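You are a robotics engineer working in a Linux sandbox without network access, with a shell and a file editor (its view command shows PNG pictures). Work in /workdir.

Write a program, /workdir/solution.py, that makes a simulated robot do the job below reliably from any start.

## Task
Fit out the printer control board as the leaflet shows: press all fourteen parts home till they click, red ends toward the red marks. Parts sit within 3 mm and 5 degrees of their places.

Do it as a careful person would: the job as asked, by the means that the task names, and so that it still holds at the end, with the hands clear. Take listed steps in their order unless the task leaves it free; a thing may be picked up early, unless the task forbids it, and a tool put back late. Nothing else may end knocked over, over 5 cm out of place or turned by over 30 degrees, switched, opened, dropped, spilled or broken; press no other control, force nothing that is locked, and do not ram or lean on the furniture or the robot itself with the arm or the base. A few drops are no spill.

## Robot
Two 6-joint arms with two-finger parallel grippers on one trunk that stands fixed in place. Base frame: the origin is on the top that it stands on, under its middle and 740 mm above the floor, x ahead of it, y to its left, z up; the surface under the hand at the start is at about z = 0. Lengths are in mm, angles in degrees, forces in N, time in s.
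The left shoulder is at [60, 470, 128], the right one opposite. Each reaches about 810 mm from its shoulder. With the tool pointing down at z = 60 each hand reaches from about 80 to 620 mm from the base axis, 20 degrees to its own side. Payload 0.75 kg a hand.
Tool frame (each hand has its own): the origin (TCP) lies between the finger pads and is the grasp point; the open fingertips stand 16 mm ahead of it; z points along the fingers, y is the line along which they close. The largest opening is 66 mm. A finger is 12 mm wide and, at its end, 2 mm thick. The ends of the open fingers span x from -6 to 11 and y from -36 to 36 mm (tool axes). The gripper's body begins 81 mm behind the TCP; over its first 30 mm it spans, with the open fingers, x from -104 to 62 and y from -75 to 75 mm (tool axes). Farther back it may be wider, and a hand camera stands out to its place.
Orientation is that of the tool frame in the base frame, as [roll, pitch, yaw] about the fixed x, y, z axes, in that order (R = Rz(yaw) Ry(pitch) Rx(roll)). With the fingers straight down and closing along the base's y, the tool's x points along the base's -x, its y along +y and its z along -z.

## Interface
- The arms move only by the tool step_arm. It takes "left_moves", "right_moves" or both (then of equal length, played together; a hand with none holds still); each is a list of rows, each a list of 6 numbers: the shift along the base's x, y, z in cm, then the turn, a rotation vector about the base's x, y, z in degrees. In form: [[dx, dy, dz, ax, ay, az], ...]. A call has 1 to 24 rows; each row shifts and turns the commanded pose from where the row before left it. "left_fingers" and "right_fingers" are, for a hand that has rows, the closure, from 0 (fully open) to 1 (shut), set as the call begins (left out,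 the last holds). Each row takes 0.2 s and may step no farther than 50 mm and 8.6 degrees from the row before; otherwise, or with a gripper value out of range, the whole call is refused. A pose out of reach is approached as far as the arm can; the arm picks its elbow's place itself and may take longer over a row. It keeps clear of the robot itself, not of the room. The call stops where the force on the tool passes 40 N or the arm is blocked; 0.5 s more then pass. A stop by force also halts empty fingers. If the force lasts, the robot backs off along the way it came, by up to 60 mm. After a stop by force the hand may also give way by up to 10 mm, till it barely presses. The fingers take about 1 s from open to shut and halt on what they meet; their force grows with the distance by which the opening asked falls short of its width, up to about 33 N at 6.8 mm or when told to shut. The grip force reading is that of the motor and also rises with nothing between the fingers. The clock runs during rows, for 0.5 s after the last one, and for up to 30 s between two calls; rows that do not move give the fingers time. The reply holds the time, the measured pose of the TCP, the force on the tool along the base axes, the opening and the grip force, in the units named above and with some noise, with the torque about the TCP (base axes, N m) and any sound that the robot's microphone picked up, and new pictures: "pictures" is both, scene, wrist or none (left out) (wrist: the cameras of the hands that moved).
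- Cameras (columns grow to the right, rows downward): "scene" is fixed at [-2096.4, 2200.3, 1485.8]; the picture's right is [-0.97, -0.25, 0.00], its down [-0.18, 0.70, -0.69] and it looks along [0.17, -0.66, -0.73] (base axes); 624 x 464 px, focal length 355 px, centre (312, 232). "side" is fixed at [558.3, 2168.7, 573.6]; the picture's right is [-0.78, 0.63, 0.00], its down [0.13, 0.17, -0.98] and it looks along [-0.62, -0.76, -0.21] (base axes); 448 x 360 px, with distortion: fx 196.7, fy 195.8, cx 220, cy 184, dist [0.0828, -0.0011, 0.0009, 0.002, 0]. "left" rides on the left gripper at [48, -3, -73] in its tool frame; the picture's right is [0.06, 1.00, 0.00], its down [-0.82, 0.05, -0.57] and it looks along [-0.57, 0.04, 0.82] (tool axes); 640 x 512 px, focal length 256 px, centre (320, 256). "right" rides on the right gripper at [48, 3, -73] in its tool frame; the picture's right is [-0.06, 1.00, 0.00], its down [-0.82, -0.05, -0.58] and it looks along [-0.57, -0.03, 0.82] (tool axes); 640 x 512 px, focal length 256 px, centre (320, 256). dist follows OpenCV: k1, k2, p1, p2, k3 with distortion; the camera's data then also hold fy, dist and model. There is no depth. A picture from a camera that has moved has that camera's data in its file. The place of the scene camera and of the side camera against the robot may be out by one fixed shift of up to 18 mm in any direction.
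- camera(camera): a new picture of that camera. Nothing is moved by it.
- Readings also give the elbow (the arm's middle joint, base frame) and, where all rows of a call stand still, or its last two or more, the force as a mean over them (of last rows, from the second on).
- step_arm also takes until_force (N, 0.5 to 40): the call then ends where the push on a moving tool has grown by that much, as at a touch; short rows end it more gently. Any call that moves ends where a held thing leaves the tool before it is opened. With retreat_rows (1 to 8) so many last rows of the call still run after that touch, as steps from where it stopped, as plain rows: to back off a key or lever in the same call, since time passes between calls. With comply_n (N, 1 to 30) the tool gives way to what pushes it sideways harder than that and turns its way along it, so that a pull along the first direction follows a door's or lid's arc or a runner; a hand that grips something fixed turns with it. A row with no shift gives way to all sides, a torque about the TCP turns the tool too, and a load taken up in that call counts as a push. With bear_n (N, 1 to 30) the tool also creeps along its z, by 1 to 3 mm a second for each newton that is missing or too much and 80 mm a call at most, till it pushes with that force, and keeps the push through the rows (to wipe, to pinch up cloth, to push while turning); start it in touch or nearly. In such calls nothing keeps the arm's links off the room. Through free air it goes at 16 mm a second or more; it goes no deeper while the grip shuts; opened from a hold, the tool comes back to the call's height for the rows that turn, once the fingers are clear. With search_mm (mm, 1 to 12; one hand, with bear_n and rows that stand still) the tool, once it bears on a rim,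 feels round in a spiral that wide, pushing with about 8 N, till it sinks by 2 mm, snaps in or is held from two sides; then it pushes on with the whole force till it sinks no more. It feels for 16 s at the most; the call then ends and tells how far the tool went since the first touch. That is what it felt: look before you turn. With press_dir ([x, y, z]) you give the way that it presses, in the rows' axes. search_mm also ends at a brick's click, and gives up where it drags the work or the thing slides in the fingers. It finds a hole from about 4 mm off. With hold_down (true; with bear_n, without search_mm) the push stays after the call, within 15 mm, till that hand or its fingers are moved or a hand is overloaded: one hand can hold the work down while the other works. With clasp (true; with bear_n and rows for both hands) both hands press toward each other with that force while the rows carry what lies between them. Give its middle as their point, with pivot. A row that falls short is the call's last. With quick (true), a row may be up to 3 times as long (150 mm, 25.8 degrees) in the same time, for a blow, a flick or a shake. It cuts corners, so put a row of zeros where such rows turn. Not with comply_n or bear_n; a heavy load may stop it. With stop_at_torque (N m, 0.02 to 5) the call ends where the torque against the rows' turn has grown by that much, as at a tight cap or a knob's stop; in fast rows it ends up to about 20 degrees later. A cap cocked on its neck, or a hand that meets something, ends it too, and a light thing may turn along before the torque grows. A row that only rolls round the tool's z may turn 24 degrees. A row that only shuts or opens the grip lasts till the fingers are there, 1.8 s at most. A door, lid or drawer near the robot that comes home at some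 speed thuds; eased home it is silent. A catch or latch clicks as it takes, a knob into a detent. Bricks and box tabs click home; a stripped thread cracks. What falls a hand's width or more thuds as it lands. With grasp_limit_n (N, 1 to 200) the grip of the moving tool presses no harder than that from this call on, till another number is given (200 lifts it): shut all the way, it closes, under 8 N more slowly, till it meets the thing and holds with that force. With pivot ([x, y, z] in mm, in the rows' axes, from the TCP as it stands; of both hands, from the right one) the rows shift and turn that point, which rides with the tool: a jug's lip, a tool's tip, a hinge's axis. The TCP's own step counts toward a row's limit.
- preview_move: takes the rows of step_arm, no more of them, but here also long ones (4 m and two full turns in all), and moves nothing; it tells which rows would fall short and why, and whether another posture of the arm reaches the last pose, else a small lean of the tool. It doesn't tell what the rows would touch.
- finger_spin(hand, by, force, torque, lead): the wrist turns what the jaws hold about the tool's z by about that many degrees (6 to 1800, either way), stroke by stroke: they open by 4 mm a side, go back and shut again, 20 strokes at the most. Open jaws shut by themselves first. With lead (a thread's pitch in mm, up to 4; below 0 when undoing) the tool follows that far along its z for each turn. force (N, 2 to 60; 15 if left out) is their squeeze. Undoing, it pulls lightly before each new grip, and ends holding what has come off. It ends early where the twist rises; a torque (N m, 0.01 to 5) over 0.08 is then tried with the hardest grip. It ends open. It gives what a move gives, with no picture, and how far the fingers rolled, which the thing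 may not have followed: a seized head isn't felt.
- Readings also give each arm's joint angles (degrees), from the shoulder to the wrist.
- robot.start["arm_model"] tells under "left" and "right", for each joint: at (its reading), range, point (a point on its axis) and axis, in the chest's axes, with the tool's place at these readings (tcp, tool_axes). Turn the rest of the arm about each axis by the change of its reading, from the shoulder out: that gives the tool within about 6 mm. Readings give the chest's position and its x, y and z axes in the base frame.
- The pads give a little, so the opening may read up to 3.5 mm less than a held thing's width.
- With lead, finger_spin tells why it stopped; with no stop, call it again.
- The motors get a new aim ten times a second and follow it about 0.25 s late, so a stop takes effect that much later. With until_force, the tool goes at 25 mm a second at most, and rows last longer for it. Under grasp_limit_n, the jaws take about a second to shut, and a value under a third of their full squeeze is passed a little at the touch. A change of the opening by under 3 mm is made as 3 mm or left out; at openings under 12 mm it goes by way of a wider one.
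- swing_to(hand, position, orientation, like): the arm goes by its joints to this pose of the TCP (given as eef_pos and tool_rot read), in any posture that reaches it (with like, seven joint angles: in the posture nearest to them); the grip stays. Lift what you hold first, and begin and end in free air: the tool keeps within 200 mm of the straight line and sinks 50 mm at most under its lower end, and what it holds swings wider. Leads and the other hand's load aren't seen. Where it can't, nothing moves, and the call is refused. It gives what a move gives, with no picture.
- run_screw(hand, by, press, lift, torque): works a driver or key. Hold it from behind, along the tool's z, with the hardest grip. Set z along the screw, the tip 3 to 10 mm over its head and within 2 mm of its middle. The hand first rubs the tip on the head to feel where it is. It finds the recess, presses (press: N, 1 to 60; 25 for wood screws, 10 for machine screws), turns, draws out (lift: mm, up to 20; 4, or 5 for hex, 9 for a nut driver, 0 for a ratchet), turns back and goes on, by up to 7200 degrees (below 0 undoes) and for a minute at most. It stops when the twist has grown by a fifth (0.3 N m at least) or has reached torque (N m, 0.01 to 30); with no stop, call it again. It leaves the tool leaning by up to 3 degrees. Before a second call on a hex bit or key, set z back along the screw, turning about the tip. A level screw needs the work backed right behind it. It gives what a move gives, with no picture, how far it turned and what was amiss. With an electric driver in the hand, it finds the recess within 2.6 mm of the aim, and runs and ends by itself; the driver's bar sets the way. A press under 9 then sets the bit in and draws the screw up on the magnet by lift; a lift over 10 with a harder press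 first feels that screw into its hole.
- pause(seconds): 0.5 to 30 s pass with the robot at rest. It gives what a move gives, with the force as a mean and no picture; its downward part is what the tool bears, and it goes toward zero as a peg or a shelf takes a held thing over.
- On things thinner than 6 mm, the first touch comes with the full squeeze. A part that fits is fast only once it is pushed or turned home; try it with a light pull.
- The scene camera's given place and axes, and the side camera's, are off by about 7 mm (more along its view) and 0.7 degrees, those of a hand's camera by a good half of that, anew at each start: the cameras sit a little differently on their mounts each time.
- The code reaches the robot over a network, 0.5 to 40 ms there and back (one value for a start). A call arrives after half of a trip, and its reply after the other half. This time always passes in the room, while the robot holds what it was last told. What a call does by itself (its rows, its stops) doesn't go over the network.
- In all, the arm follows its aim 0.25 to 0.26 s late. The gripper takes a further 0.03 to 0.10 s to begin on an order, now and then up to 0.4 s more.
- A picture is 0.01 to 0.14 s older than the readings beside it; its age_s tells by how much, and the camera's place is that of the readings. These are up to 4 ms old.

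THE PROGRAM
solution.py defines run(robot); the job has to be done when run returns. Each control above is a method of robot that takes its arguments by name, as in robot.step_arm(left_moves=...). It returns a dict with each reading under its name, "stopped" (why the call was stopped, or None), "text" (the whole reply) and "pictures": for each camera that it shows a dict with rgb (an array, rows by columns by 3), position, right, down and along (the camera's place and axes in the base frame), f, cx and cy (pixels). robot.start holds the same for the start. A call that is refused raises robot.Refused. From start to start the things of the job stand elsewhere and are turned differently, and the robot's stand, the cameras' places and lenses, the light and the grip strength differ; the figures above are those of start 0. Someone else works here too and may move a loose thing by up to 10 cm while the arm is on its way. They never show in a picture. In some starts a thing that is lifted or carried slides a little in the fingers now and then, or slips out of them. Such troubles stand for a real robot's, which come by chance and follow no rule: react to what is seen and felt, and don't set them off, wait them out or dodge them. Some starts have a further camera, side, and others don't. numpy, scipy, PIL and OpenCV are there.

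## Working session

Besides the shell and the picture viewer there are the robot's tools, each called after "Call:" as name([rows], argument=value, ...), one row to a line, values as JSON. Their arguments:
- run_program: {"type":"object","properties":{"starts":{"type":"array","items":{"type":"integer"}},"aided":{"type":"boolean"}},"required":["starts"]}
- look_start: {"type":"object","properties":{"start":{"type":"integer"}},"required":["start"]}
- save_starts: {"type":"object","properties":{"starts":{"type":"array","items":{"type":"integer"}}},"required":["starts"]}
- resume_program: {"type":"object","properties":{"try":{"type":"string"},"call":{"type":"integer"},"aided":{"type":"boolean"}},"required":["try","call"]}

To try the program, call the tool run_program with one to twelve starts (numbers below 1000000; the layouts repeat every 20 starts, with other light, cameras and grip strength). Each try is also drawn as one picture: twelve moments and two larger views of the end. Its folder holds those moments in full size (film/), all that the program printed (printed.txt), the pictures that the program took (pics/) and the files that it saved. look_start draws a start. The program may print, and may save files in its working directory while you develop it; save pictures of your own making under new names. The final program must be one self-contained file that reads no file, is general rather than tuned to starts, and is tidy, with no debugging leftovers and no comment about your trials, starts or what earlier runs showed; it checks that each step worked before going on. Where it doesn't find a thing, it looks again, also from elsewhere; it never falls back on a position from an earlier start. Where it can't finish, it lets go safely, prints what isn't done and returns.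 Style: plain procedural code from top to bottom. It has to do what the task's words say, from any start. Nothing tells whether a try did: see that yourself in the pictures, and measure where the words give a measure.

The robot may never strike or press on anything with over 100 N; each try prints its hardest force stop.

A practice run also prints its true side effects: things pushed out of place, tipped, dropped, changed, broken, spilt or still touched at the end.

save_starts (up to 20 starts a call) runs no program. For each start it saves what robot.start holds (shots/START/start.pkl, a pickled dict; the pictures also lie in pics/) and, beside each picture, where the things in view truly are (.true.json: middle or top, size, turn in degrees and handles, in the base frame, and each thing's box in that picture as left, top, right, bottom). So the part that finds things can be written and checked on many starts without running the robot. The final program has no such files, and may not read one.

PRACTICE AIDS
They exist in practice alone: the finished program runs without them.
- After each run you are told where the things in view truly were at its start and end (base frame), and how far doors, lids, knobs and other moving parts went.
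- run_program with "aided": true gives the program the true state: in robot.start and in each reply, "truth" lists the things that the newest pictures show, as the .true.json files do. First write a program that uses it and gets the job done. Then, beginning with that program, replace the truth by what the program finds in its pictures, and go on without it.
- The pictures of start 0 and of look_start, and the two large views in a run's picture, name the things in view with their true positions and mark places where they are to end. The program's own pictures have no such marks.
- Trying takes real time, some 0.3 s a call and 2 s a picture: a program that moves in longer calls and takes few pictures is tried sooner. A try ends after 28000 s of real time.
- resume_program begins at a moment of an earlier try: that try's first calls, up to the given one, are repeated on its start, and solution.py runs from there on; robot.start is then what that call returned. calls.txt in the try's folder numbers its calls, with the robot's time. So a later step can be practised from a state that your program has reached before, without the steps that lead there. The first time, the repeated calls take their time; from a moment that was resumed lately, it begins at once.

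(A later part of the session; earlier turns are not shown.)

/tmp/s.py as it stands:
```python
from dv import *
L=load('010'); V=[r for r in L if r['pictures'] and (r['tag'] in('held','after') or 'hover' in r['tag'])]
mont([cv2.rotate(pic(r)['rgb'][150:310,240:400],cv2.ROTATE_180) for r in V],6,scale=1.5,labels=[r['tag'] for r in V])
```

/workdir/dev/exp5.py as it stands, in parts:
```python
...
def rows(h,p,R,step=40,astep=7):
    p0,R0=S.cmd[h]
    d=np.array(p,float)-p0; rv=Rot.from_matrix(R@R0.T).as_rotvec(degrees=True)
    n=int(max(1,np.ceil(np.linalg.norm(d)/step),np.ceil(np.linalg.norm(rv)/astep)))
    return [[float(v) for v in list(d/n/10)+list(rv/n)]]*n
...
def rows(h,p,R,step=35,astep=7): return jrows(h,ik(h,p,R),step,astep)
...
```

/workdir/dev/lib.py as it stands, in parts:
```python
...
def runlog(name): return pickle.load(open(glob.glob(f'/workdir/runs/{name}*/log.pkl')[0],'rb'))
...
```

```bash
cd /workdir; cat src/d_find.py src/h_survey.py; cat dev/z_log.py; cat dev/inc; cat dev/s.py
```

```text
# Finding loose parts.

UPRIGHT, ON_FACE, ON_END = (0, 0, 0), (90, 0, 0), (0, 90, 0)
RESTS = {'display': [(UPRIGHT, 360)], 'processor': [(UPRIGHT, 360)], 'driver': [(UPRIGHT, 360)], 'knob': [(UPRIGHT, 1)],
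         'relay': [(UPRIGHT, 180), (ON_FACE, 360), (ON_END, 360)], 'terminal': [(UPRIGHT, 180), (ON_FACE, 360), (ON_END, 360)],
         'yellow fuse': [(ON_FACE, 360)], 'red fuse': [(ON_FACE, 360)]}


def paint_costs():
    """For each colour, on a grid, and each paint: how unlikely that paint is to look so, with shade and glare."""
    colours = np.log(np.stack(np.meshgrid(*[np.arange(24, 276, 8, dtype='f')] * 3, indexing='ij'), -1))
    costs = np.full((32, 32, 32, GOLD + 1), 8, 'f')
    for paint in range(GOLD + 1):
        for gain in np.exp(np.arange(-1, 0.5, 0.1)):
            for glare in (0, 10, 22, 36, 52, 70, 90, 115, 145, 180):
                seen = np.log(np.minimum(gain * PAINTS[paint] + glare * np.array([1, 0.96, 0.9]), 255) + 20).astype('f')
                cost = ((colours - seen) ** 2).sum(-1) / 0.11 ** 2 + (np.log(gain / 0.85) / 0.36) ** 2 + (glare / 14) ** 0.6
                costs[..., paint] = np.minimum(costs[..., paint], cost)
    return costs


PAINT_COSTS = paint_costs()


def middle(kind, T):
    return apply(T, (0, 0, KINDS[kind]['size'][2] / 2))


def resting(kind, rest, place, yaw):
    """Pose of a part that rests this way with the middle of its footprint at this place."""
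    size = np.array(KINDS[kind]['size'])
    T = frame(turn=rest) @ frame((0, 0, -size[2] / 2))
    return frame(place, (0, 0, yaw)) @ raised(T, abs(T[2, :3]) @ size / 2)


def costs_of(image):
    cells = np.clip(image / 8, 0, 31).astype(int)
    return PAINT_COSTS[cells[..., 0], cells[..., 1], cells[..., 2]]


def weigh_colours(shot, floor, scenery):
    """Notes for each paint how much better it explains each pixel than the table round that pixel does."""
    image = cv2.GaussianBlur(shot['rgb'], (0, 0), 0.6)
    covered = shot['hidden'] | grow(cover_of(shot, scenery), 2)
    pixels = shot['lens'][0] / (shot['pose'][2, 3] - floor)
    small = cv2.resize(image, None, fx=0.25, fy=0.25, interpolation=cv2.INTER_AREA)
    known = cv2.resize(covered.astype('f'), small.shape[1::-1], interpolation=cv2.INTER_AREA) == 0
    small = np.where(known[..., None], small, fill_in(small, known, 3)).astype('u1')
    plain = cv2.resize(cv2.medianBlur(small, int(9 * pixels) * 2 + 1), image.shape[1::-1])
    change = np.log((image + 20) / (plain.astype('f') + 20))
    light = change.mean(2)
    tint = ((change - light[..., None]) ** 2).sum(2)
    strange = np.minimum(tint / 0.07 ** 2 + (light / np.where(light > 0, 0.12, 0.2)) ** 2, 10)
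    full = (strange[..., None] - costs_of(image)).astype('f') * ~covered[..., None]
    half = (full[::2, ::2] + full[1::2, ::2] + full[::2, 1::2] + full[1::2, 1::2]) / 4
    return dict(shot, scenery=scenery, pixels=pixels, support=full,
                maps={scale: np.pad(m, ((40, 40), (40, 40), (0, 0))) for scale, m in ((1, full), (0.5, half))})


def overlap(shot, kind, T, reach):
    """Slides the drawn part over the evidence. Gives the best sum in square mm, its mean, and the pose shifted level to there."""
    solids, C = KINDS[kind]['solids'], inv(shot['pose'])
    centre = apply(C, middle(kind, T))
    pixels = shot['lens'][0] / centre[2]
    scale = 1 if pixels < 1.6 else 0.5
    u0, v0, u1, v1 = window_of(shot, solids, C @ T, 1)
    u0, v0, u1, v1 = u0 // 2 * 2, v0 // 2 * 2, u1 // 2 * 2, v1 // 2 * 2
    if min(u1 - u0, v1 - v0) < 6:
        return -1e9, 0, T
    near, face, owners, paints, shades = render([(solids, C @ T)], shot['lens'], (u0, v0, u1, v1), scale, shot['up'])
    slide = min(int(reach * pixels * scale) + 1, 40)
    patch = shot['maps'][scale][int(v0 * scale) + 40 - slide:int(v1 * scale) + 40 + slide, int(u0 * scale) + 40 - slide:int(u1 * scale) + 40 + slide]
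    drawn = np.where(face > 0, paints[face], -1)
    total = sum(cv2.matchTemplate(np.ascontiguousarray(patch[..., paint]), (drawn == paint).astype('f'), cv2.TM_CCORR) for paint in set(paints[1:]))
    _, best, _, at = cv2.minMaxLoc(total + np.zeros((2 * slide + 1,) * 2, 'f'))
    place = ground_point(shot, project(shot['lens'], centre) + (np.array(at) - slide) / scale, middle(kind, T)[2])
    return best / (pixels * scale) ** 2, best / max((face > 0).sum(), 1), frame(place - middle(kind, T)) @ T


def in_sight(shot, points):
    """The share of these points that the picture shows."""
    u, v = project(shot['lens'], apply(inv(shot['pose']), points)).T
    height, width = shot['hidden'].shape
    inside = (u > 2) & (u < width - 2) & (v > 2) & (v < height - 2)
    return (~shot['hidden'][v[inside].astype(int), u[inside].astype(int)]).sum() / len(u)


def fit_part(shot, kind, T, scenery, spread, reaches, by_size=0.03):
    """Refines a part's pose by its edges. Gives the pose, the share of edges that fit, and how sure this picture alone is."""
    C, centre = inv(shot['pose']), (0, 0, KINDS[kind]['size'][2] / 2)
    seen, edges, information = fit_pose(shot, KINDS[kind]['solids'], C @ T, spread, reaches, scenery, 2, True)
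    ray = np.r_[apply(inv(seen), (0, 0, 0)) - centre, 0, 0, 0] * by_size
    doubt = inv(information + np.eye(6) / 900) + np.outer(ray, ray) + loosely(T, centre, [0.2] * 3, [1.2] * 3)
    return shot['pose'] @ seen, edges, doubt


def blend(estimates):
    """The mean of (pose, spread) pairs."""
    T = estimates[-1][0]
    total = sum(inv(spread) for _, spread in estimates)
    x = np.linalg.solve(total, sum(inv(spread) @ twist(inv(T) @ pose) for pose, spread in estimates))
    return T @ frame(x[:3], x[3:])


def on_table(kind, T, shift, turn):
    return loosely(T, (0, 0, KINDS[kind]['size'][2] / 2), shift, turn)


def judge(shot, kind, T, lean=1):
    """Refines a guess and rates it by its edges, its colours, and how well its main colour keeps within its outline."""
    solids, C = KINDS[kind]['solids'], inv(shot['pose'])
    if in_sight(shot, apply(T, corners_of(solids))) < 0.6:
        return None
    pixels = shot['lens'][0] / apply(C, middle(kind, T))[2]
    T, edges, doubt = fit_part(shot, kind, T, shot['scenery'], on_table(kind, T, (3, 3, 1), (lean, lean, 10)), (4, 3, 2) if pixels > 1.4 else (3, 2))
    score, mean, _ = overlap(shot, kind, T, 0)
    if mean < 0.5:
        return None
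    window = u0, v0, u1, v1 = window_of(shot, solids, C @ T, 9)
    inside = grow(render([(solids, C @ T)], shot['lens'], window, 1, shot['up'])[1] > 0, 1)
    ring = grow(inside, int(3 * pixels) + 1) & ~inside & ~shot['hidden'][v0:v1, u0:u1]
    spill = np.maximum(shot['support'][v0:v1, u0:u1, KINDS[kind]['key']], 0)[ring].sum() / (ring.sum() + 1)
    rating = mean + 5.6 * edges - 1.6 * spill
    if kind == 'knob':
        cap = apply(C @ T, [(x, y, 16.3) for x in np.arange(-3.5, 4) for y in np.arange(-3.5, 4)])
        shine = sample(shot['rgb'], project(shot['lens'], cap)[None] - 0.5).mean(2)
        rating -= 12 * max(0.85 - shine.min() / (shine.max() + 1), 0)
    return dict(kind=kind, pose=T, doubt=doubt, rating=rating, weight=np.log(score) + 1.3 * edges, pixels=pixels)


def guess_poses(shot, kind, uv, floor):
    """The best few ways for a part to lie with its main colour at a place in the picture."""
    spot = corners_of([s for s in KINDS[kind]['solids'] if s[2] == KINDS[kind]['key']]).mean(0)
    tried = []
    for rest, period in RESTS[kind]:
        ring = []
        for yaw in range(0, period, 20):
            T = resting(kind, rest, (0, 0, floor), yaw)
            ring.append(overlap(shot, kind, frame(ground_point(shot, uv, apply(T, spot)[2]) - apply(T, spot)) @ T, 7))
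        tried += [t for k, t in enumerate(ring) if t[1] > 0.8 and t[0] >= max(ring[k - 1][0], ring[(k + 1) % len(ring)][0])]
    tried.sort(key=lambda t: -t[0])
    poses = []
    for score, mean, T in tried[:7]:
        if score > 0.7 * tried[0][0]:
            about = frame(middle(kind, T))
            poses.append(max([(score, mean, T)] + [overlap(shot, kind, about @ frame(turn=(0, 0, turn)) @ inv(about) @ T, 2) for turn in (7, -7)],
                             key=lambda t: t[0])[2])
    return poses


def find_parts(shot, kinds, floor, wanted):
    """Rated guesses at parts of these kinds in a picture, at places that pass the test 'wanted'."""
    found = []
    for kind in kinds:
        blobs = cv2.GaussianBlur(np.maximum(shot['support'][..., KINDS[kind]['key']], 0), (0, 0), (1.5 if kind == 'processor' else 3.5) * shot['pixels'])
        peaks = (blobs == cv2.dilate(blobs, np.ones((int(16 * shot['pixels']),) * 2))) & (blobs > 1.2)
        peaks = [(u, v) for v, u in sorted(zip(*np.nonzero(peaks)), key=lambda at: -blobs[at]) if wanted(ground_point(shot, (u, v), floor + 10))]
        found += [judge(shot, kind, T) for uv in peaks[:12] for T in guess_poses(shot, kind, uv, floor)]
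    return [part for part in found if part]


def without_doubles(found):
    kept = []
    for part in sorted(found, key=lambda p: -p['weight']):
        if not any(same_place(other, part) for other in kept):
            kept.append(part)
    return kept


def same_place(a, b):
    """Whether the middle of one part lies in or close to the other."""
    for part, other in ((a, b), (b, a)):
        size = np.array(KINDS[part['kind']]['size'])
        at = np.r_[middle(other['kind'], other['pose'])[:2], middle(part['kind'], part['pose'])[2]]
        if (abs(apply(inv(part['pose']), at) - (0, 0, size[2] / 2)) < size / 2 + 3).all():
            return True
    return False


# Surveying the table.

SPOTS = np.array([(x, y, 8) for x in range(30, 571, 15) for y in range(-450, 421, 15)], float)


def measure_leaflet(job):
    """Finds the leaflet's foot, where the table's shade gives way to white paper."""
    ahead, across = np.meshgrid(np.arange(145.0, 215), np.arange(-110, 111, 4.0), indexing='ij')
    places = apply(job['board'], np.stack([ahead, across, np.full(ahead.shape, -BOARD_HEIGHT)], -1))
    feet = []
    for arm in job['arms']:
        for shot in arm['shots']:
            shot = place_shot(arm, shot)
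            shown = [in_sight(shot, column) == 1 for column in places.transpose(1, 0, 2)]
            if sum(shown) > 12:
                profile = np.median(sample(shot['rgb'], project(shot['lens'], apply(inv(shot['pose']), places[:, shown])) - 0.5).min(2), axis=1)
                feet.append(ahead[np.argmax(profile[4:] - profile[:-4]), 0] - 4)
    if len(feet) > 2:
        job['leaflet'] = np.median(feet)


def spots_in_view(arm, camera):
    """Which spots of the table a camera pose shows well."""
    uv = project(arm['lens'], apply(inv(camera), SPOTS))
    u, v = np.clip(uv, 0, np.array(arm['clear'].shape[::-1]) - 1).astype(int).T
    return arm['clear'][v, u] & (norm(SPOTS - camera[:3, 3], axis=1) < min(350, 1.35 * camera[2, 3]))


def survey_views(job, arm):
    shot = [shot for shot in arm['shots'] if shot['gap'] > 60][-1]
    arm.update(lens=shot['lens'], clear=~grow(np.pad(shot['hidden'], 1, constant_values=True), 16)[1:-1, 1:-1])
    boxes = obstacles(job)
    views = [viewing(arm, np.array([x, y, 0]), 250, yaw, tilt, slant=7) for x in range(70, 561, 70) for y in range(-385, 386, 70)
             for yaw, tilt in ((0, 0), (0, -15), (90, 0), (-90, 0), (180, 12), (-50 * SIDE[arm['hand']], -15))]
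    return [(T, spots_in_view(arm, T @ arm['mount'])) for T in views if usable_view(job, arm, boxes, T, 90)]


def on_the_table(job, places):
    """Whether a loose part can be at these places."""
    x, y, _ = np.moveaxis(apply(inv(job['board']), places), -1, 0)
    return ((abs(x) > 62) | (abs(y) > 106)) & (x < job['leaflet'] + 35) & (norm(places[..., :2], axis=-1) > 50) & (places[..., 0] > 0)


def look_from(job, arm, T):
    """Takes a picture of the table with open fingers, and notes where the table is plain."""
    take_turn(job, arm)
    travel(job, arm, T, picture=True, **{arm['hand'] + '_fingers': 0.0})
    shot = take_shot(arm)
    C = inv(shot['pose'])
    tone = cv2.GaussianBlur(np.log(shot['rgb'] + 25), (0, 0), 1.5)
    busy = norm(np.dstack([cv2.Sobel(tone, -1, 1, 0), cv2.Sobel(tone, -1, 0, 1)]), axis=2) / 8 > 0.05
    places = np.dstack([MAP_PLACES, np.full(MAP_SHAPE, floor_of(job))])
    u, v = np.moveaxis(np.clip(project(shot['lens'], apply(C, places)), 0, np.array(busy.shape[::-1]) - 1).astype(int), -1, 0)
    shown = arm['clear'][v, u] & (norm(places - shot['pose'][:3, 3], axis=2) < 1.5 * shot['pose'][2, 3])
    job['plain'][shown] = ~grow(busy, 1)[v, u][shown]
    job['free'] = cv2.distanceTransform(job['plain'].astype('u1'), cv2.DIST_L2, 3) * CELL
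    return weigh_colours(shot, floor_of(job) + 1, [(board_solids(job), C @ job['board'])])


def note_part(job, part):
    """Lists a loose part, unless a better sight of that place is listed."""
    part['trust'] = part['rating'] + 2 * np.log(part['pixels'])
    rivals = [other for other in job['loose'] if same_place(other, part)]
    if all(other['trust'] < part['trust'] for other in rivals):
        job['loose'] = [other for other in job['loose'] if not any(other is rival for rival in rivals)] + [part]


def open_sockets(job):
    return [index for index in range(len(SOCKETS)) if index not in job['seated']]


def kinds_to_find(job):
    return sorted({SOCKETS[index][0] for index in open_sockets(job)})


def survey(job, enough, least):
    """Looks at what has been seen least, till enough parts are listed or a view would show less than so many new spots."""
    while not enough():
        worth = 0.15 ** job['looked'] * on_the_table(job, SPOTS)
        gain, arm, T = max(((worth[seen].sum() * (1 if arm is job['active'] else 0.7), arm, T) for arm in job['arms'] for T, seen in arm['views']),
                           key=lambda view: view[0])
        if gain < least:
            return
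        shot = look_from(job, arm, T)
        job['looked'] += spots_in_view(arm, T @ arm['mount'])
        found = find_parts(shot, kinds_to_find(job), floor_of(job) + 1,
                           lambda place: on_the_table(job, place) and norm(place - shot['pose'][:3, 3]) < 380)
        for part in without_doubles([part for part in found if part['rating'] > 5.5]):
            if part['rating'] > 6.3:
                note_part(job, part)


def listed(job, kind, trust):
    return [part for part in job['loose'] if part['kind'] == kind and part['trust'] > trust]


def forget(job, part):
    job['loose'] = [other for other in job['loose'] if other is not part]


def close_views(job, arm, place):
    """Two views of a place from different sides."""
    boxes, views = obstacles(job), []
    offset = job['chance'].uniform(0, 30)
    for distance in (150, 175, 205, 240):
        for yaw in np.arange(0, 360, 30) + offset:
            for tilt, roll in ((-10, 0), (0, 0), (12, 0), (28, 0), (0, 18), (0, -18), (-22, 0), (-12, 18), (-12, -18), (40, 0)):
                T = viewing(arm, place, distance, yaw, tilt, roll, 16)
                if usable_view(job, arm, boxes, T, 55):
                    ray = (T @ arm['mount'])[:3, 3] - place
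                    views.append((T, ray / norm(ray), backward(arm['hand'], T), distance))
        if len(views) > 20:
            break
    pairs = [(6 * min(norm(a[1] - b[1]), 0.65) + 5 * (min(a[1][2], 0.88) + min(b[1][2], 0.88)) - (a[3] + b[3]) / 80
              - (abs(a[2] - b[2]).max() + 0.3 * abs(a[2] - arm['q']).max()) / 100 + job['chance'].uniform(0, 0.3), a[0], b[0]) for a in views for b in views]
    return max(pairs, key=lambda pair: pair[0])[1:] if pairs else ()


def examine(job, arm, part):
    """Looks closely at a listed part from two sides and lists what is there. Gives the part anew, or None."""
    kind, place = part['kind'], middle(part['kind'], part['pose'])
    shots = [look_from(job, arm, T) for T in close_views(job, arm, place)]
    forget(job, part)
    guesses = [guess for shot in shots for guess in find_parts(shot, kinds_to_find(job), floor_of(job) + 1,
                                                               lambda at: norm(at[:2] - place[:2]) < 50) if guess['rating'] > 4]
    guesses = [guess for guess in guesses if guess['weight'] > max(other['weight'] for other in guesses if same_place(other, guess)) - 0.6]
    found = []
    for guess in guesses + [part]:
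        level, lean = grounded(job, guess['kind'], guess['pose'])
        views = [view for view in (judge(shot, guess['kind'], guess['pose'], lean) for shot in shots) if view]
        if not views:
            continue
        ratings = [view['rating'] for view in views] + [2]
        T = blend([(level, on_table(guess['kind'], level, (9, 9, 1.1), (lean + 0.5, lean + 0.5, 20)))] + [(view['pose'], view['doubt']) for view in views])
        found.append(dict(kind=guess['kind'], pose=T, rating=0.7 * max(ratings) + 0.3 * sorted(ratings)[-2], pixels=views[0]['pixels'],
                          weight=np.mean([view['weight'] for view in views]) - 0.5 * (len(views) < 2)))
    found = without_doubles([other for other in found if other['rating'] > 6])
    nearest = min([other for other in found if other['kind'] == kind], default=None, key=lambda other: norm(middle(kind, other['pose']) - place))
    if nearest:
        job['loose'] = [other for other in job['loose'] if not same_place(other, nearest)]
        note_part(job, nearest)
    for other in found:
        if other is not nearest:
            note_part(job, other)
    return nearest


import pickle, time, sys
np.set_printoptions(suppress=True, precision=1, linewidth=250)
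LOG = dict(shots=[], moves=[], notes=[], plays=[]); COUNT = dict(pics=0, calls=0); SUM = []; OUT = open('trace.txt', 'w')
def say(*a): print(f"[{COUNT['calls']}/{len(LOG['shots']) - 1}]", *a, file=OUT, flush=True)
def wrap(name):
    def deco(fn):
        inner = globals()[name]; globals()[name] = lambda *a, **k: fn(inner, *a, **k)
    return deco
def state_of(job):
    return dict(board=job['board'], leaflet=job['leaflet'], seated=dict(job['seated']), loose=[dict(p) for p in job['loose']], arms=[{k: a[k] for k in ('hand', 'zero', 'sag', 'tool', 'mount')} for a in job['arms']])
def pp(p): return p and f"{p['kind']}{'' if p['pose'][2, 2] > .5 else ' L'} {middle(p['kind'], p['pose'])} t{p['trust']:.1f}"
JOB = []
@wrap('new_job')
def _(inner, robot):
    JOB.append(inner(robot)); step = robot.step_arm
    class R:
        Refused = robot.Refused; start = robot.start
        def step_arm(self, **k):
            COUNT['calls'] += 1; r = step(**k)
            heard = [l for l in r['text'].split('\n') if 'heard' in l]
            LOG['plays'].append(dict(call=COUNT['calls'], args=k, reply={a: b for a, b in r.items() if a not in ('pictures', 'truth')}))
            if r['stopped'] and 'it sank' not in r['stopped'] or heard and heard != ['heard: snap']: say('   ', heard, (r['stopped'] or '')[:170])
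            if r['stopped'] and 'bear_n' not in k and 'until_force' not in k: SUM.append('!' + r['stopped'].split('): ')[-1][:14])
            return r
    for a in JOB[0]['arms']: a['robot'] = R()
    return JOB[0]
@wrap('take_shot')
def _(inner, arm):
    s = inner(arm); s['n'] = len(LOG['shots'])
    LOG['shots'].append(dict(n=s['n'], call=COUNT['calls'], hand=arm['hand'], q=s['q'], gap=s['gap'], lens=s['lens'], pose=s['pose'], t=arm['reply']['time'], truth=arm['reply'].get('truth'), state=state_of(JOB[0]), png=cv2.imencode('.png', arm['reply']['pictures'][arm['hand']]['rgb'])[1]))
    return s
@wrap('drive')
def _(inner, arm, path, *a, **k):
    q0, t0 = arm['q'], arm['reply']['time']; r = inner(arm, path, *a, **k)
    LOG['moves'].append(dict(hand=arm['hand'], q0=q0, path=np.array(path), q=arm['q'], aim=arm['aim'], t0=t0, t=arm['reply']['time'], F=arm['force'], ok=r, call=COUNT['calls']))
    return r
@wrap('examine')
def _(inner, job, arm, part, *a):
    r = inner(job, arm, part, *a); say('examine', arm['hand'], pp(part), '->', pp(r)); LOG['shots'][-1]['found'] = r and dict(r)
    if not r: SUM.append('gone')
    return r
@wrap('pick')
def _(inner, job, part, o, *a):
    say('pick', o['arm']['hand'], 'w', o['width'], 'gap', o['gap'], 'tilt', round(np.degrees(np.arccos(-(part['pose'] @ o['grip'])[2, 2]))), 'cost', round(o['cost'], 1), middle(part['kind'], o['place']) if 'place' in o else 'home', 'tip', apply(o['grip'], TIP))
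    r = inner(job, part, o, *a)
    if not r: SUM.append('nopick'); say(' NOPICK', [p['reply'][o['arm']['hand'] + '_finger_gap'] for p in LOG['plays'][-4:]])
    elif 'place' in o: SUM.append('stage')
    return r
@wrap('slides_since')
def _(inner, *a):
    r = inner(*a); SLIDE[:] = [r]; return r
SLIDE = []
@wrap('watch_held')
def _(inner, job, arm, held, shot):
    before = dict(held, marks=None); SLIDE[:] = []; inner(job, arm, held, shot); LOG['shots'][-1]['held'] = dict(held, marks=None, before=before['pose'], was=before, first=held is not (HELD or [0])[0])
    d = twist(frame(-TIP) @ held['pose'] @ inv(before['pose']) @ frame(TIP))[[0, 2, 4]]; slid = norm(d[:2]) > 1.8 and SLIDE
    say('  held', f"fit {held['fit']:.2f}", SLIDE and f"match {SLIDE[0][0]['match']:.2f} " + (f"turn {SLIDE[0][1]['turn']} {SLIDE[0][1]['match']:.2f}" if SLIDE[0][1]['turn'] else ''), d, 'SLID' if slid else '', 'TURNED' if held['turned'] else '', 'tip', apply(inv(held['pose']), TIP), 'gap', arm['gap'])
    if slid: SUM.append(f'slid{norm(d[:2]):.0f}')
    if SLIDE and (held['turned'] or not held['fit']): SUM.append('turned' if held['turned'] else 'unfit')
    HELD[:] = [held]
HELD = []; PLACE = []
@wrap('board_from_here')
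def _(inner, job, *a):
    r = inner(job, *a); LOG['shots'][-1]['board'] = r; PLACE[:] = [r]; return r
@wrap('press_home')
def _(inner, job, arm, held, home, *a):
    PRESS[:] = [home]; r = inner(job, arm, held, home, *a); PRESS[:] = []
    if not r: SUM.append('back'); say('  BACK')
    return r
PRESS = []
@wrap('play')
def _(inner, arm, rows, *a, **k):
    off = lambda: twist(inv(PLACE[0] @ PRESS[0]) @ true_pose(arm) @ HELD[0]['pose']) if PRESS else apply(true_pose(arm), TIP)
    if 'bear_n' not in k: return inner(arm, rows, *a, **k)
    before, clicks = off(), arm['clicks']; r = inner(arm, rows, *a, **k)
    say('  press', arm['clicks'] > clicks, before, off(), arm['gap'])
    if arm['clicks'] == clicks: SUM.append('noclick')
    return r
@wrap('press_again')
def _(inner, *a): SUM.append('again'); return inner(*a)
@wrap('note_loss')
def _(inner, job, *a): SUM.append('LOSS'); inner(job, *a); say('  LOSS', pp(job['loose'][-1]))
@wrap('make_room')
def _(inner, *a): SUM.append('ROOM'); say('ROOM'); return inner(*a)
@wrap('fill_socket')
def _(inner, job, index, *a):
    say('====', index, SOCKETS[index][0]); SUM.append(f'|{index}'); r = inner(job, index, *a)
    if index not in job['seated']: SUM.append('FAIL')
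    return r
@wrap('run')
def _(inner, robot):
    t0 = time.process_time()
    try: inner(robot)
    finally:
        LOG['final'] = state_of(JOB[0]); LOG['job'] = {k: v for k, v in JOB[0].items() if k not in ('arms', 'active')}; pickle.dump(LOG, open('log.pkl', 'wb'))
        print(' '.join(x for i, x in enumerate(SUM) if x[0] != '|' or i + 1 < len(SUM) and SUM[i + 1][0] != '|')); print('cpu', round(time.process_time() - t0), 'pics', len(LOG['shots']), 'seated', len(JOB[0]['seated']))
#!/bin/bash
# inc run_startN index : the trace of one socket
awk -v k="$2" '/====/{on=($3==k)} on' /workdir/runs/$1/trace.txt | sed -e 's/; the commanded pose is now the measured one//; s/(the readings are from after the stop)//; s/  */ /g' | cut -c1-170
from lib import *
L=runlog(sys.argv[1]); print('board',twist(L['final']['board'])); show(L,[int(x) for x in sys.argv[2:]])
```

```bash
cd /workdir; dev/inc 017_start43 8; cat dev/lib.py
```

```text
[176/67] ==== 8 yellow fuse
[179/69] examine right yellow fuse L [ 345. -257.8 3.2] t12.0 -> yellow fuse L [ 346.4 -259.1 1. ] t12.0
[179/69] pick right w 19 gap 34 tilt 0 cost 6.2 [225. -30. 3.8] tip [-0. -2.7 13.5]
[184/71] held fit 0.70 [] [ 0. -0.6 -0. ] tip [-0.1 -2.5 14.2] gap 17.8
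[186/72] held fit 0.70 match 0.74 [0.3 0.1 0. ] tip [-0.1 -2.4 14.5] gap 17.8
[195/74] examine left yellow fuse L [225. -30. 3.8] t20.0 -> yellow fuse L [226.9 -31. 3.1] t13.7
[195/74] pick left w 19 gap 34 tilt 50 cost 3.3 home tip [-0. 1.1 13.5]
[203/76] held fit 0.64 [] [-0.3 -0.1 0. ] tip [-0.1 1.4 13.8] gap 17.8
[205/77] held fit 0.64 match 0.80 [ 0. 0. -0.] tip [-0.1 1.4 13.8] gap 17.8
[215/77] press False [-0. -1.5 6.3 -0.4 -0.2 -0.7] [-0.5 -4.3 1.4 -1.1 0.1 -1.3] 17.8
[216/77] [] stopped in row 2 (left hand): the force on the tool changed by as much as was asked; the commanded pose now lies on the row's line, as far along as the tool g
[217/78] held fit 0.64 match 0.74 turn -2 0.76 [ 1. -0.6 -2. ] tip [-0.1 1.7 12.6] gap 17.8
[225/78] press False [-0.5 0.1 5.3 -0. 0.3 0.1] [-1.6 1.1 -0. -1. 0. -0.2] 17.8
[226/78] [] stopped in row 2 (left hand): the force on the tool changed by as much as was asked; the commanded pose now lies on the row's line, as far along as the tool g
[232/78] BACK
[234/78] LOSS yellow fuse [228.2 -31.2 10.5] t20.0
[236/80] examine left yellow fuse [228.2 -31.2 10.5] t20.0 -> None
[368/123] ==== 8 yellow fuse
import sys,glob,json,pickle,time
for f in sorted(glob.glob('/workdir/src/[a-y]_*.py')): exec(compile(open(f).read(),f,'exec'))
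from v import mont,plot,load,pic,ortho
np.set_printoptions(suppress=True,precision=2,linewidth=250)
def camT(p):
    T=np.eye(4); T[:3,:3]=Rotation.from_matrix(np.array([p['right'],p['down'],p['along']]).T).as_matrix(); T[:3,3]=p['position']; return T
def overlay(shot,bodies,window=None,s=2,col=(0,255,255),gamma=.75):
    H,W=shot['rgb'].shape[:2]; u0,v0,u1,v1=window=window or (0,0,W,H)
    near,face,ow,pa,sh=render(bodies,shot['lens'],window,s,shot['up'])
    im=255*(cv2.resize(shot['rgb'][v0:v1,u0:u1],face.shape[::-1],interpolation=cv2.INTER_CUBIC).clip(0,255)/255)**gamma
    e=np.zeros(face.shape,bool); c=(PAINTS[pa]*sh*(1+ow[:,None]*.2))[face]
    e[:,1:]|=abs(c[:,1:]-c[:,:-1]).sum(2)>20; e[1:]|=abs(c[1:]-c[:-1]).sum(2)>20
    im[e]=.4*im[e]+.6*np.array(col); return im.astype('u1')
def fit_to(im,n): return cv2.resize(im,None,fx=n/max(im.shape),fy=n/max(im.shape),interpolation=cv2.INTER_AREA)
def logged(L,n,final=True):
    s=L['shots'][n]; st=L['final'] if final else s['state']
    arm=dict([a for a in st['arms'] if a['hand']==s['hand']][0]); arm['q']=s['q']; arm['gap']=s['gap']
    return arm,place_shot(arm,dict(rgb=cv2.imdecode(s['png'],1).astype('f'),lens=s['lens'],q=s['q'],gap=s['gap'],n=n))
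def runlog(name): return pickle.load(open(glob.glob(f'/workdir/runs/{name}*/log.pkl')[0],'rb'))
def offline_job(L):
    """A job rebuilt from a log, with a stub robot."""
    st=L['final']; arms=[dict(a,shots=[],views=[],q=np.array([0,20,70,0,90,0.])) for a in st['arms']]
    for a in arms: a['both']=arms
    return dict(arms=arms,active=None,board=st['board'],sights=[],seated={},loose=[],leaflet=155.,looked=np.zeros(len(SPOTS)),plain=np.zeros(MAP_SHAPE,bool),free=np.zeros(MAP_SHAPE,'f'),chance=np.random.default_rng(0))
def show_held(L,n,size=260):
    arm,s=logged(L,n,False); h=L['shots'][n]['held']; b=(KINDS[h['kind']]['solids'],inv(arm['mount'])@h['pose'])
    return fit_to(overlay(s,[b],window_of(s,*b,22),4),size)
def show_part(L,n,part,size=260,margin=25):
    arm,s=logged(L,n,False); b=(KINDS[part['kind']]['solids'],inv(s['pose'])@part['pose'])
    return fit_to(overlay(s,[b],window_of(s,*b,margin),4),size)
NAMES={'display':'display module','processor':'processor module','driver':'stepper driver','relay':'plug-in relay','yellow fuse':'yellow fuse','red fuse':'red fuse','knob':'menu knob','terminal':'terminal block'}
def true_near(L,n,kind,p):
    t=L['shots'][n].get('truth') or []
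    t=t['things'] if isinstance(t,dict) else t
    c=[x for x in t if x['name']==NAMES[kind]]
    return min(c,key=lambda x:norm(np.array(x['centre'])-p)) if c else None
def tell(L,n):
    s=L['shots'][n]; arm,sh=logged(L,n,False); h=s['held']; T=true_pose(arm)@h['pose']; p=middle(h['kind'],T); t=true_near(L,n,h['kind'],p)
    return f"{n} {h['kind']} mine {p.round(1)} tilt {np.degrees(np.arccos(T[2,2])):.0f}"+(f" true-mine {(np.array(t['centre'])-p).round(1)} tilt {t['tilt']} yaw {t['yaw']}" if t else '')
def show(L,ns,cols=6,size=290,margin=30):
    ims=[]
    for n in ns:
        arm,s=logged(L,n,False); r=L['shots'][n]
        if 'held' in r: b=(KINDS[r['held']['kind']]['solids'],inv(arm['mount'])@r['held']['pose']); print(tell(L,n))
        elif 'socket' in r: k,home,h=r['socket']; b=(KINDS[k]['solids'],inv(s['pose'])@raised(r['board']@home,h or 0)); print(n,'socket',k,h,true_near(L,n,k,middle(k,r['board']@home)))
        elif r.get('found'): b=(KINDS[r['found']['kind']]['solids'],inv(s['pose'])@r['found']['pose'])
        else: ims.append(fit_to((255*(s['rgb']/255)**.75).astype('u1'),size)); continue
        ims.append(fit_to(overlay(s,[b],window_of(s,*b,margin),4),size))
    mont(ims,cols,labels=ns)
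```

```bash
cd /workdir; cat > dev/plays.py <<'E'
from lib import *
L=runlog(sys.argv[1]); a,b=int(sys.argv[2]),int(sys.argv[3])
for p in L['plays']:
    if a<=p['call']<=b:
        k=p['args']; h='left' if 'left_moves' in k else 'right'; r=p['reply']; rows=np.array(k[h+'_moves'])
        print(p['call'],h,len(rows),rows.sum(0)*[10,10,10,1,1,1],{x:y for x,y in k.items() if 'moves' not in x and x!='pictures'},'t',r['time'],np.array(r[h+'_eef_pos']),np.array(r[h+'_tool_rot']),'F',np.array(r[h+'_ft_force']),'gap',r[h+'_finger_gap'],(r['stopped'] or '')[:260] if len(sys.argv)>4 else '')
E
./py dev/plays.py 017_start43 205 234 v; ./py dev/s.py 017_start43 76 77 78 79 80; ls runs/017_start43*; tail -30 runs/017_start43*/printed.txt
```

```text
205 left 15 [ 39.93  26.96 -79.76  17.48 -20.24 -11.07] {} t 696.5 [290.6 129.1  60. ] [179.9 -38.9   1.5] F [ 1.  -0.9  5.3] gap 17.8 
206 left 6 [ 2.78  2.47 -7.29 -0.37 -0.55  0.27] {} t 699.2 [292.4 129.6  52.5] [179.6 -39.3   1.8] F [-0.6 -2.2  5.3] gap 17.8 
207 left 2 [-0.86  1.52 -0.68  0.46  0.32  0.13] {} t 700.2 [292.  130.9  51.1] [179.8 -39.2   1.7] F [ 0.1 -2.3  2.7] gap 17.8 
208 left 2 [ 0.43 -4.5  14.84 -2.42 -0.92 -0.26] {} t 701.1 [291.4 130.5  52.4] [179.4 -39.2   1.8] F [ 2.4 -9.  -4.7] gap 17.8 
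209 left 2 [ 1.7   0.29 -0.19 -0.24  0.1   0.14] {} t 702.0 [291.9 130.7  52.5] [179.1 -39.2   2. ] F [ 1.8 -9.9 -3.6] gap 17.8 
210 left 2 [ 0.11 -0.63  0.12 -0.01 -0.05 -0.27] {} t 703.0 [291.9 130.7  52.6] [179.1 -39.2   2. ] F [ 1.7 -6.4 -3.7] gap 17.8 
211 left 2 [-0.08 -0.56 -0.04 -0.03  0.02 -0.22] {} t 703.9 [292.5 129.2  52.5] [178.6 -39.1   1.9] F [ 1.4 -5.9 -4.7] gap 17.8 
212 left 5 [ -2.3    4.77 -19.46   2.49   0.3    0.51] {} t 705.5 [293.  129.7  49.3] [178.8 -39.6   1.8] F [ 1.9 -0.7  6.9] gap 17.8 
213 left 2 [-1.12  0.59 -0.92  0.3   0.42 -0.1 ] {} t 706.4 [292.9 130.   49. ] [178.8 -39.8   1.8] F [ 3.3 -2.4  6. ] gap 17.8 
214 left 2 [-0.36 -1.87 -0.31 -0.34  0.14 -0.44] {} t 707.3 [293.1 130.2  48.8] [179.4 -39.7   1.1] F [ 1.1 -0.2  8.9] gap 17.8 
215 left 6 [0. 0. 0. 0. 0. 0.] {'press_dir': [0, 0, -1], 'bear_n': 24, 'search_mm': 3} t 724.6 [295.7 130.1  43.8] [179.1 -40.4   0.7] F [ 4.6 -5.3 12.2] gap 17.8 
216 left 10 [  0.   0. -15.   0.   0.   0.] {'until_force': 0.5} t 725.5 [295.7 130.1  43.9] [178.8 -40.4   1.1] F [-2.4  0.6  2.6] gap 17.8 stopped in row 2 (left hand): the force on the tool changed by as much as was asked; the commanded pose now lies on the row's line, as far along as the tool got
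217 left 11 [-6.31  0.48  7.98  1.3   1.81  0.77] {} t 728.2 [291.1 130.1  57.7] [179.9 -38.8   0.8] F [ 0.2 -1.4  4.5] gap 17.8 
218 left 5 [ 1.23  1.55 -7.45 -0.3  -2.65  0.68] {} t 730.8 [291.7 129.   50. ] [179.4 -41.2   1.8] F [ 1.7 -0.2  4. ] gap 17.8 
219 left 2 [ 0.08  2.09  0.73  0.43 -0.31  0.51] {} t 731.7 [291.4 131.9  48.3] [179.7 -41.7   1.7] F [ 1.2 -1.7  2.7] gap 17.8 
220 left 2 [ 1.29 -4.69 14.28 -2.79 -0.09 -0.43] {} t 732.6 [291.3 131.9  49. ] [179.3 -41.4   2. ] F [ 0.7 -3.9 -5. ] gap 17.8 
221 left 2 [ 0.   -2.    1.76 -0.38 -0.28 -0.47] {} t 733.6 [292.  130.6  50.6] [179.  -41.6   2. ] F [ 0.7 -5.8 -4.7] gap 17.8 
222 left 2 [-0.9  -0.1  -0.81 -0.02  0.35 -0.02] {} t 734.5 [291.9 130.   51.1] [178.8 -41.5   1.9] F [ 1.6 -7.4 -4.2] gap 17.8 
223 left 2 [-0.14  1.45 -0.18  0.29  0.06  0.3 ] {} t 735.5 [290.9 130.6  51.1] [178.9 -41.1   1.9] F [ 0.7 -5.5 -5.6] gap 17.8 
224 left 6 [ -0.8    2.86 -20.88   2.17   0.31   0.02] {} t 737.2 [291.3 129.9  46.1] [178.7 -41.4   2.3] F [-0.4 -1.8  5.3] gap 17.8 
225 left 6 [0. 0. 0. 0. 0. 0.] {'press_dir': [0, 0, -1], 'bear_n': 24, 'search_mm': 2} t 754.5 [290.  128.9  40.5] [179.1 -42.4   1.8] F [4.7 2.2 7.8] gap 17.8 
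226 left 10 [  0.   0. -15.   0.   0.   0.] {'until_force': 0.5} t 755.5 [289.9 128.9  40.6] [179.2 -42.4   1.8] F [-1.   2.4 -0.4] gap 17.8 stopped in row 2 (left hand): the force on the tool changed by as much as was asked; the commanded pose now lies on the row's line, as far along as the tool got
227 left 2 [0. 0. 0. 0. 0. 0.] {'left_fingers': 0.6363636363636364} t 756.6 [290.  128.9  40.6] [179.2 -42.4   1.8] F [-0.4 -0.5  0.6] gap 23.8 
228 left 2 [ 2.42 -0.12  9.53 -1.38  0.71 -0.05] {} t 757.5 [290.9 131.4  41.3] [179.4 -41.4   1.8] F [-0.1 -4.4 -5.8] gap 23.8 
229 left 2 [ 0.77 -1.16  0.75 -0.43 -0.3  -0.03] {} t 758.5 [291.9 129.7  42.3] [178.9 -41.7   1.8] F [ 0.5 -4.3 -5.7] gap 23.8 
230 left 2 [-0.2   2.05 -0.25  0.52  0.09  0.3 ] {} t 759.4 [291.5 131.4  42. ] [179.4 -41.4   1.8] F [ 0.6  1.5 -6.2] gap 23.8 
231 left 2 [0. 0. 0. 0. 0. 0.] {'left_fingers': 1.0} t 760.7 [291.6 131.2  42.4] [179.3 -41.4   1.9] F [-0.4 -3.8 -6.1] gap 0.0 
232 left 11 [-3.93  0.8  -0.41  2.07  1.25 -0.38] {} t 763.5 [290.  128.8  57.2] [179. -41.   2.] F [-0.6 -1.5  3.8] gap 0.0 
233 left 24 [ -52.89 -149.75  116.66  -62.73   76.88   65.53] {} t 768.9 [233.5 -18.4 165.2] [-178.9   48.6   88.4] F [-4.7  9.3 -0.2] gap 0.0 
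234 left 13 [  -0.51    4.16 -134.55    1.17   -0.04    0.08] {} t 772.0 [236.1 -17.4  38.3] [-178.8   48.6   89.2] F [ 1.8 -0.5  3.5] gap 0.0 
board [341.55  47.44  19.02   0.19   0.04   0.06]
76 yellow fuse mine [229.8 -31.7   3.9] tilt 90 true-mine [ 3.2 -0.3  1.1] tilt 91 yaw 178.0
77 yellow fuse mine [303.3 127.5  47.6] tilt 1 true-mine [ 2.7 -0.5  0.4] tilt 2 yaw 90.0
78 yellow fuse mine [304.  128.2  46.3] tilt 2 true-mine [-0.  -0.2  1.7] tilt 16 yaw 90.0
calls.txt
film
film.png
log.pkl
pics
printed.txt
solution.py
trace.txt
Not fitted: yellow fuse
|8 stage noclick noclick again back LOSS gone FAIL |9 stage |8 FAIL
cpu 151 pics 145 seated 13
```

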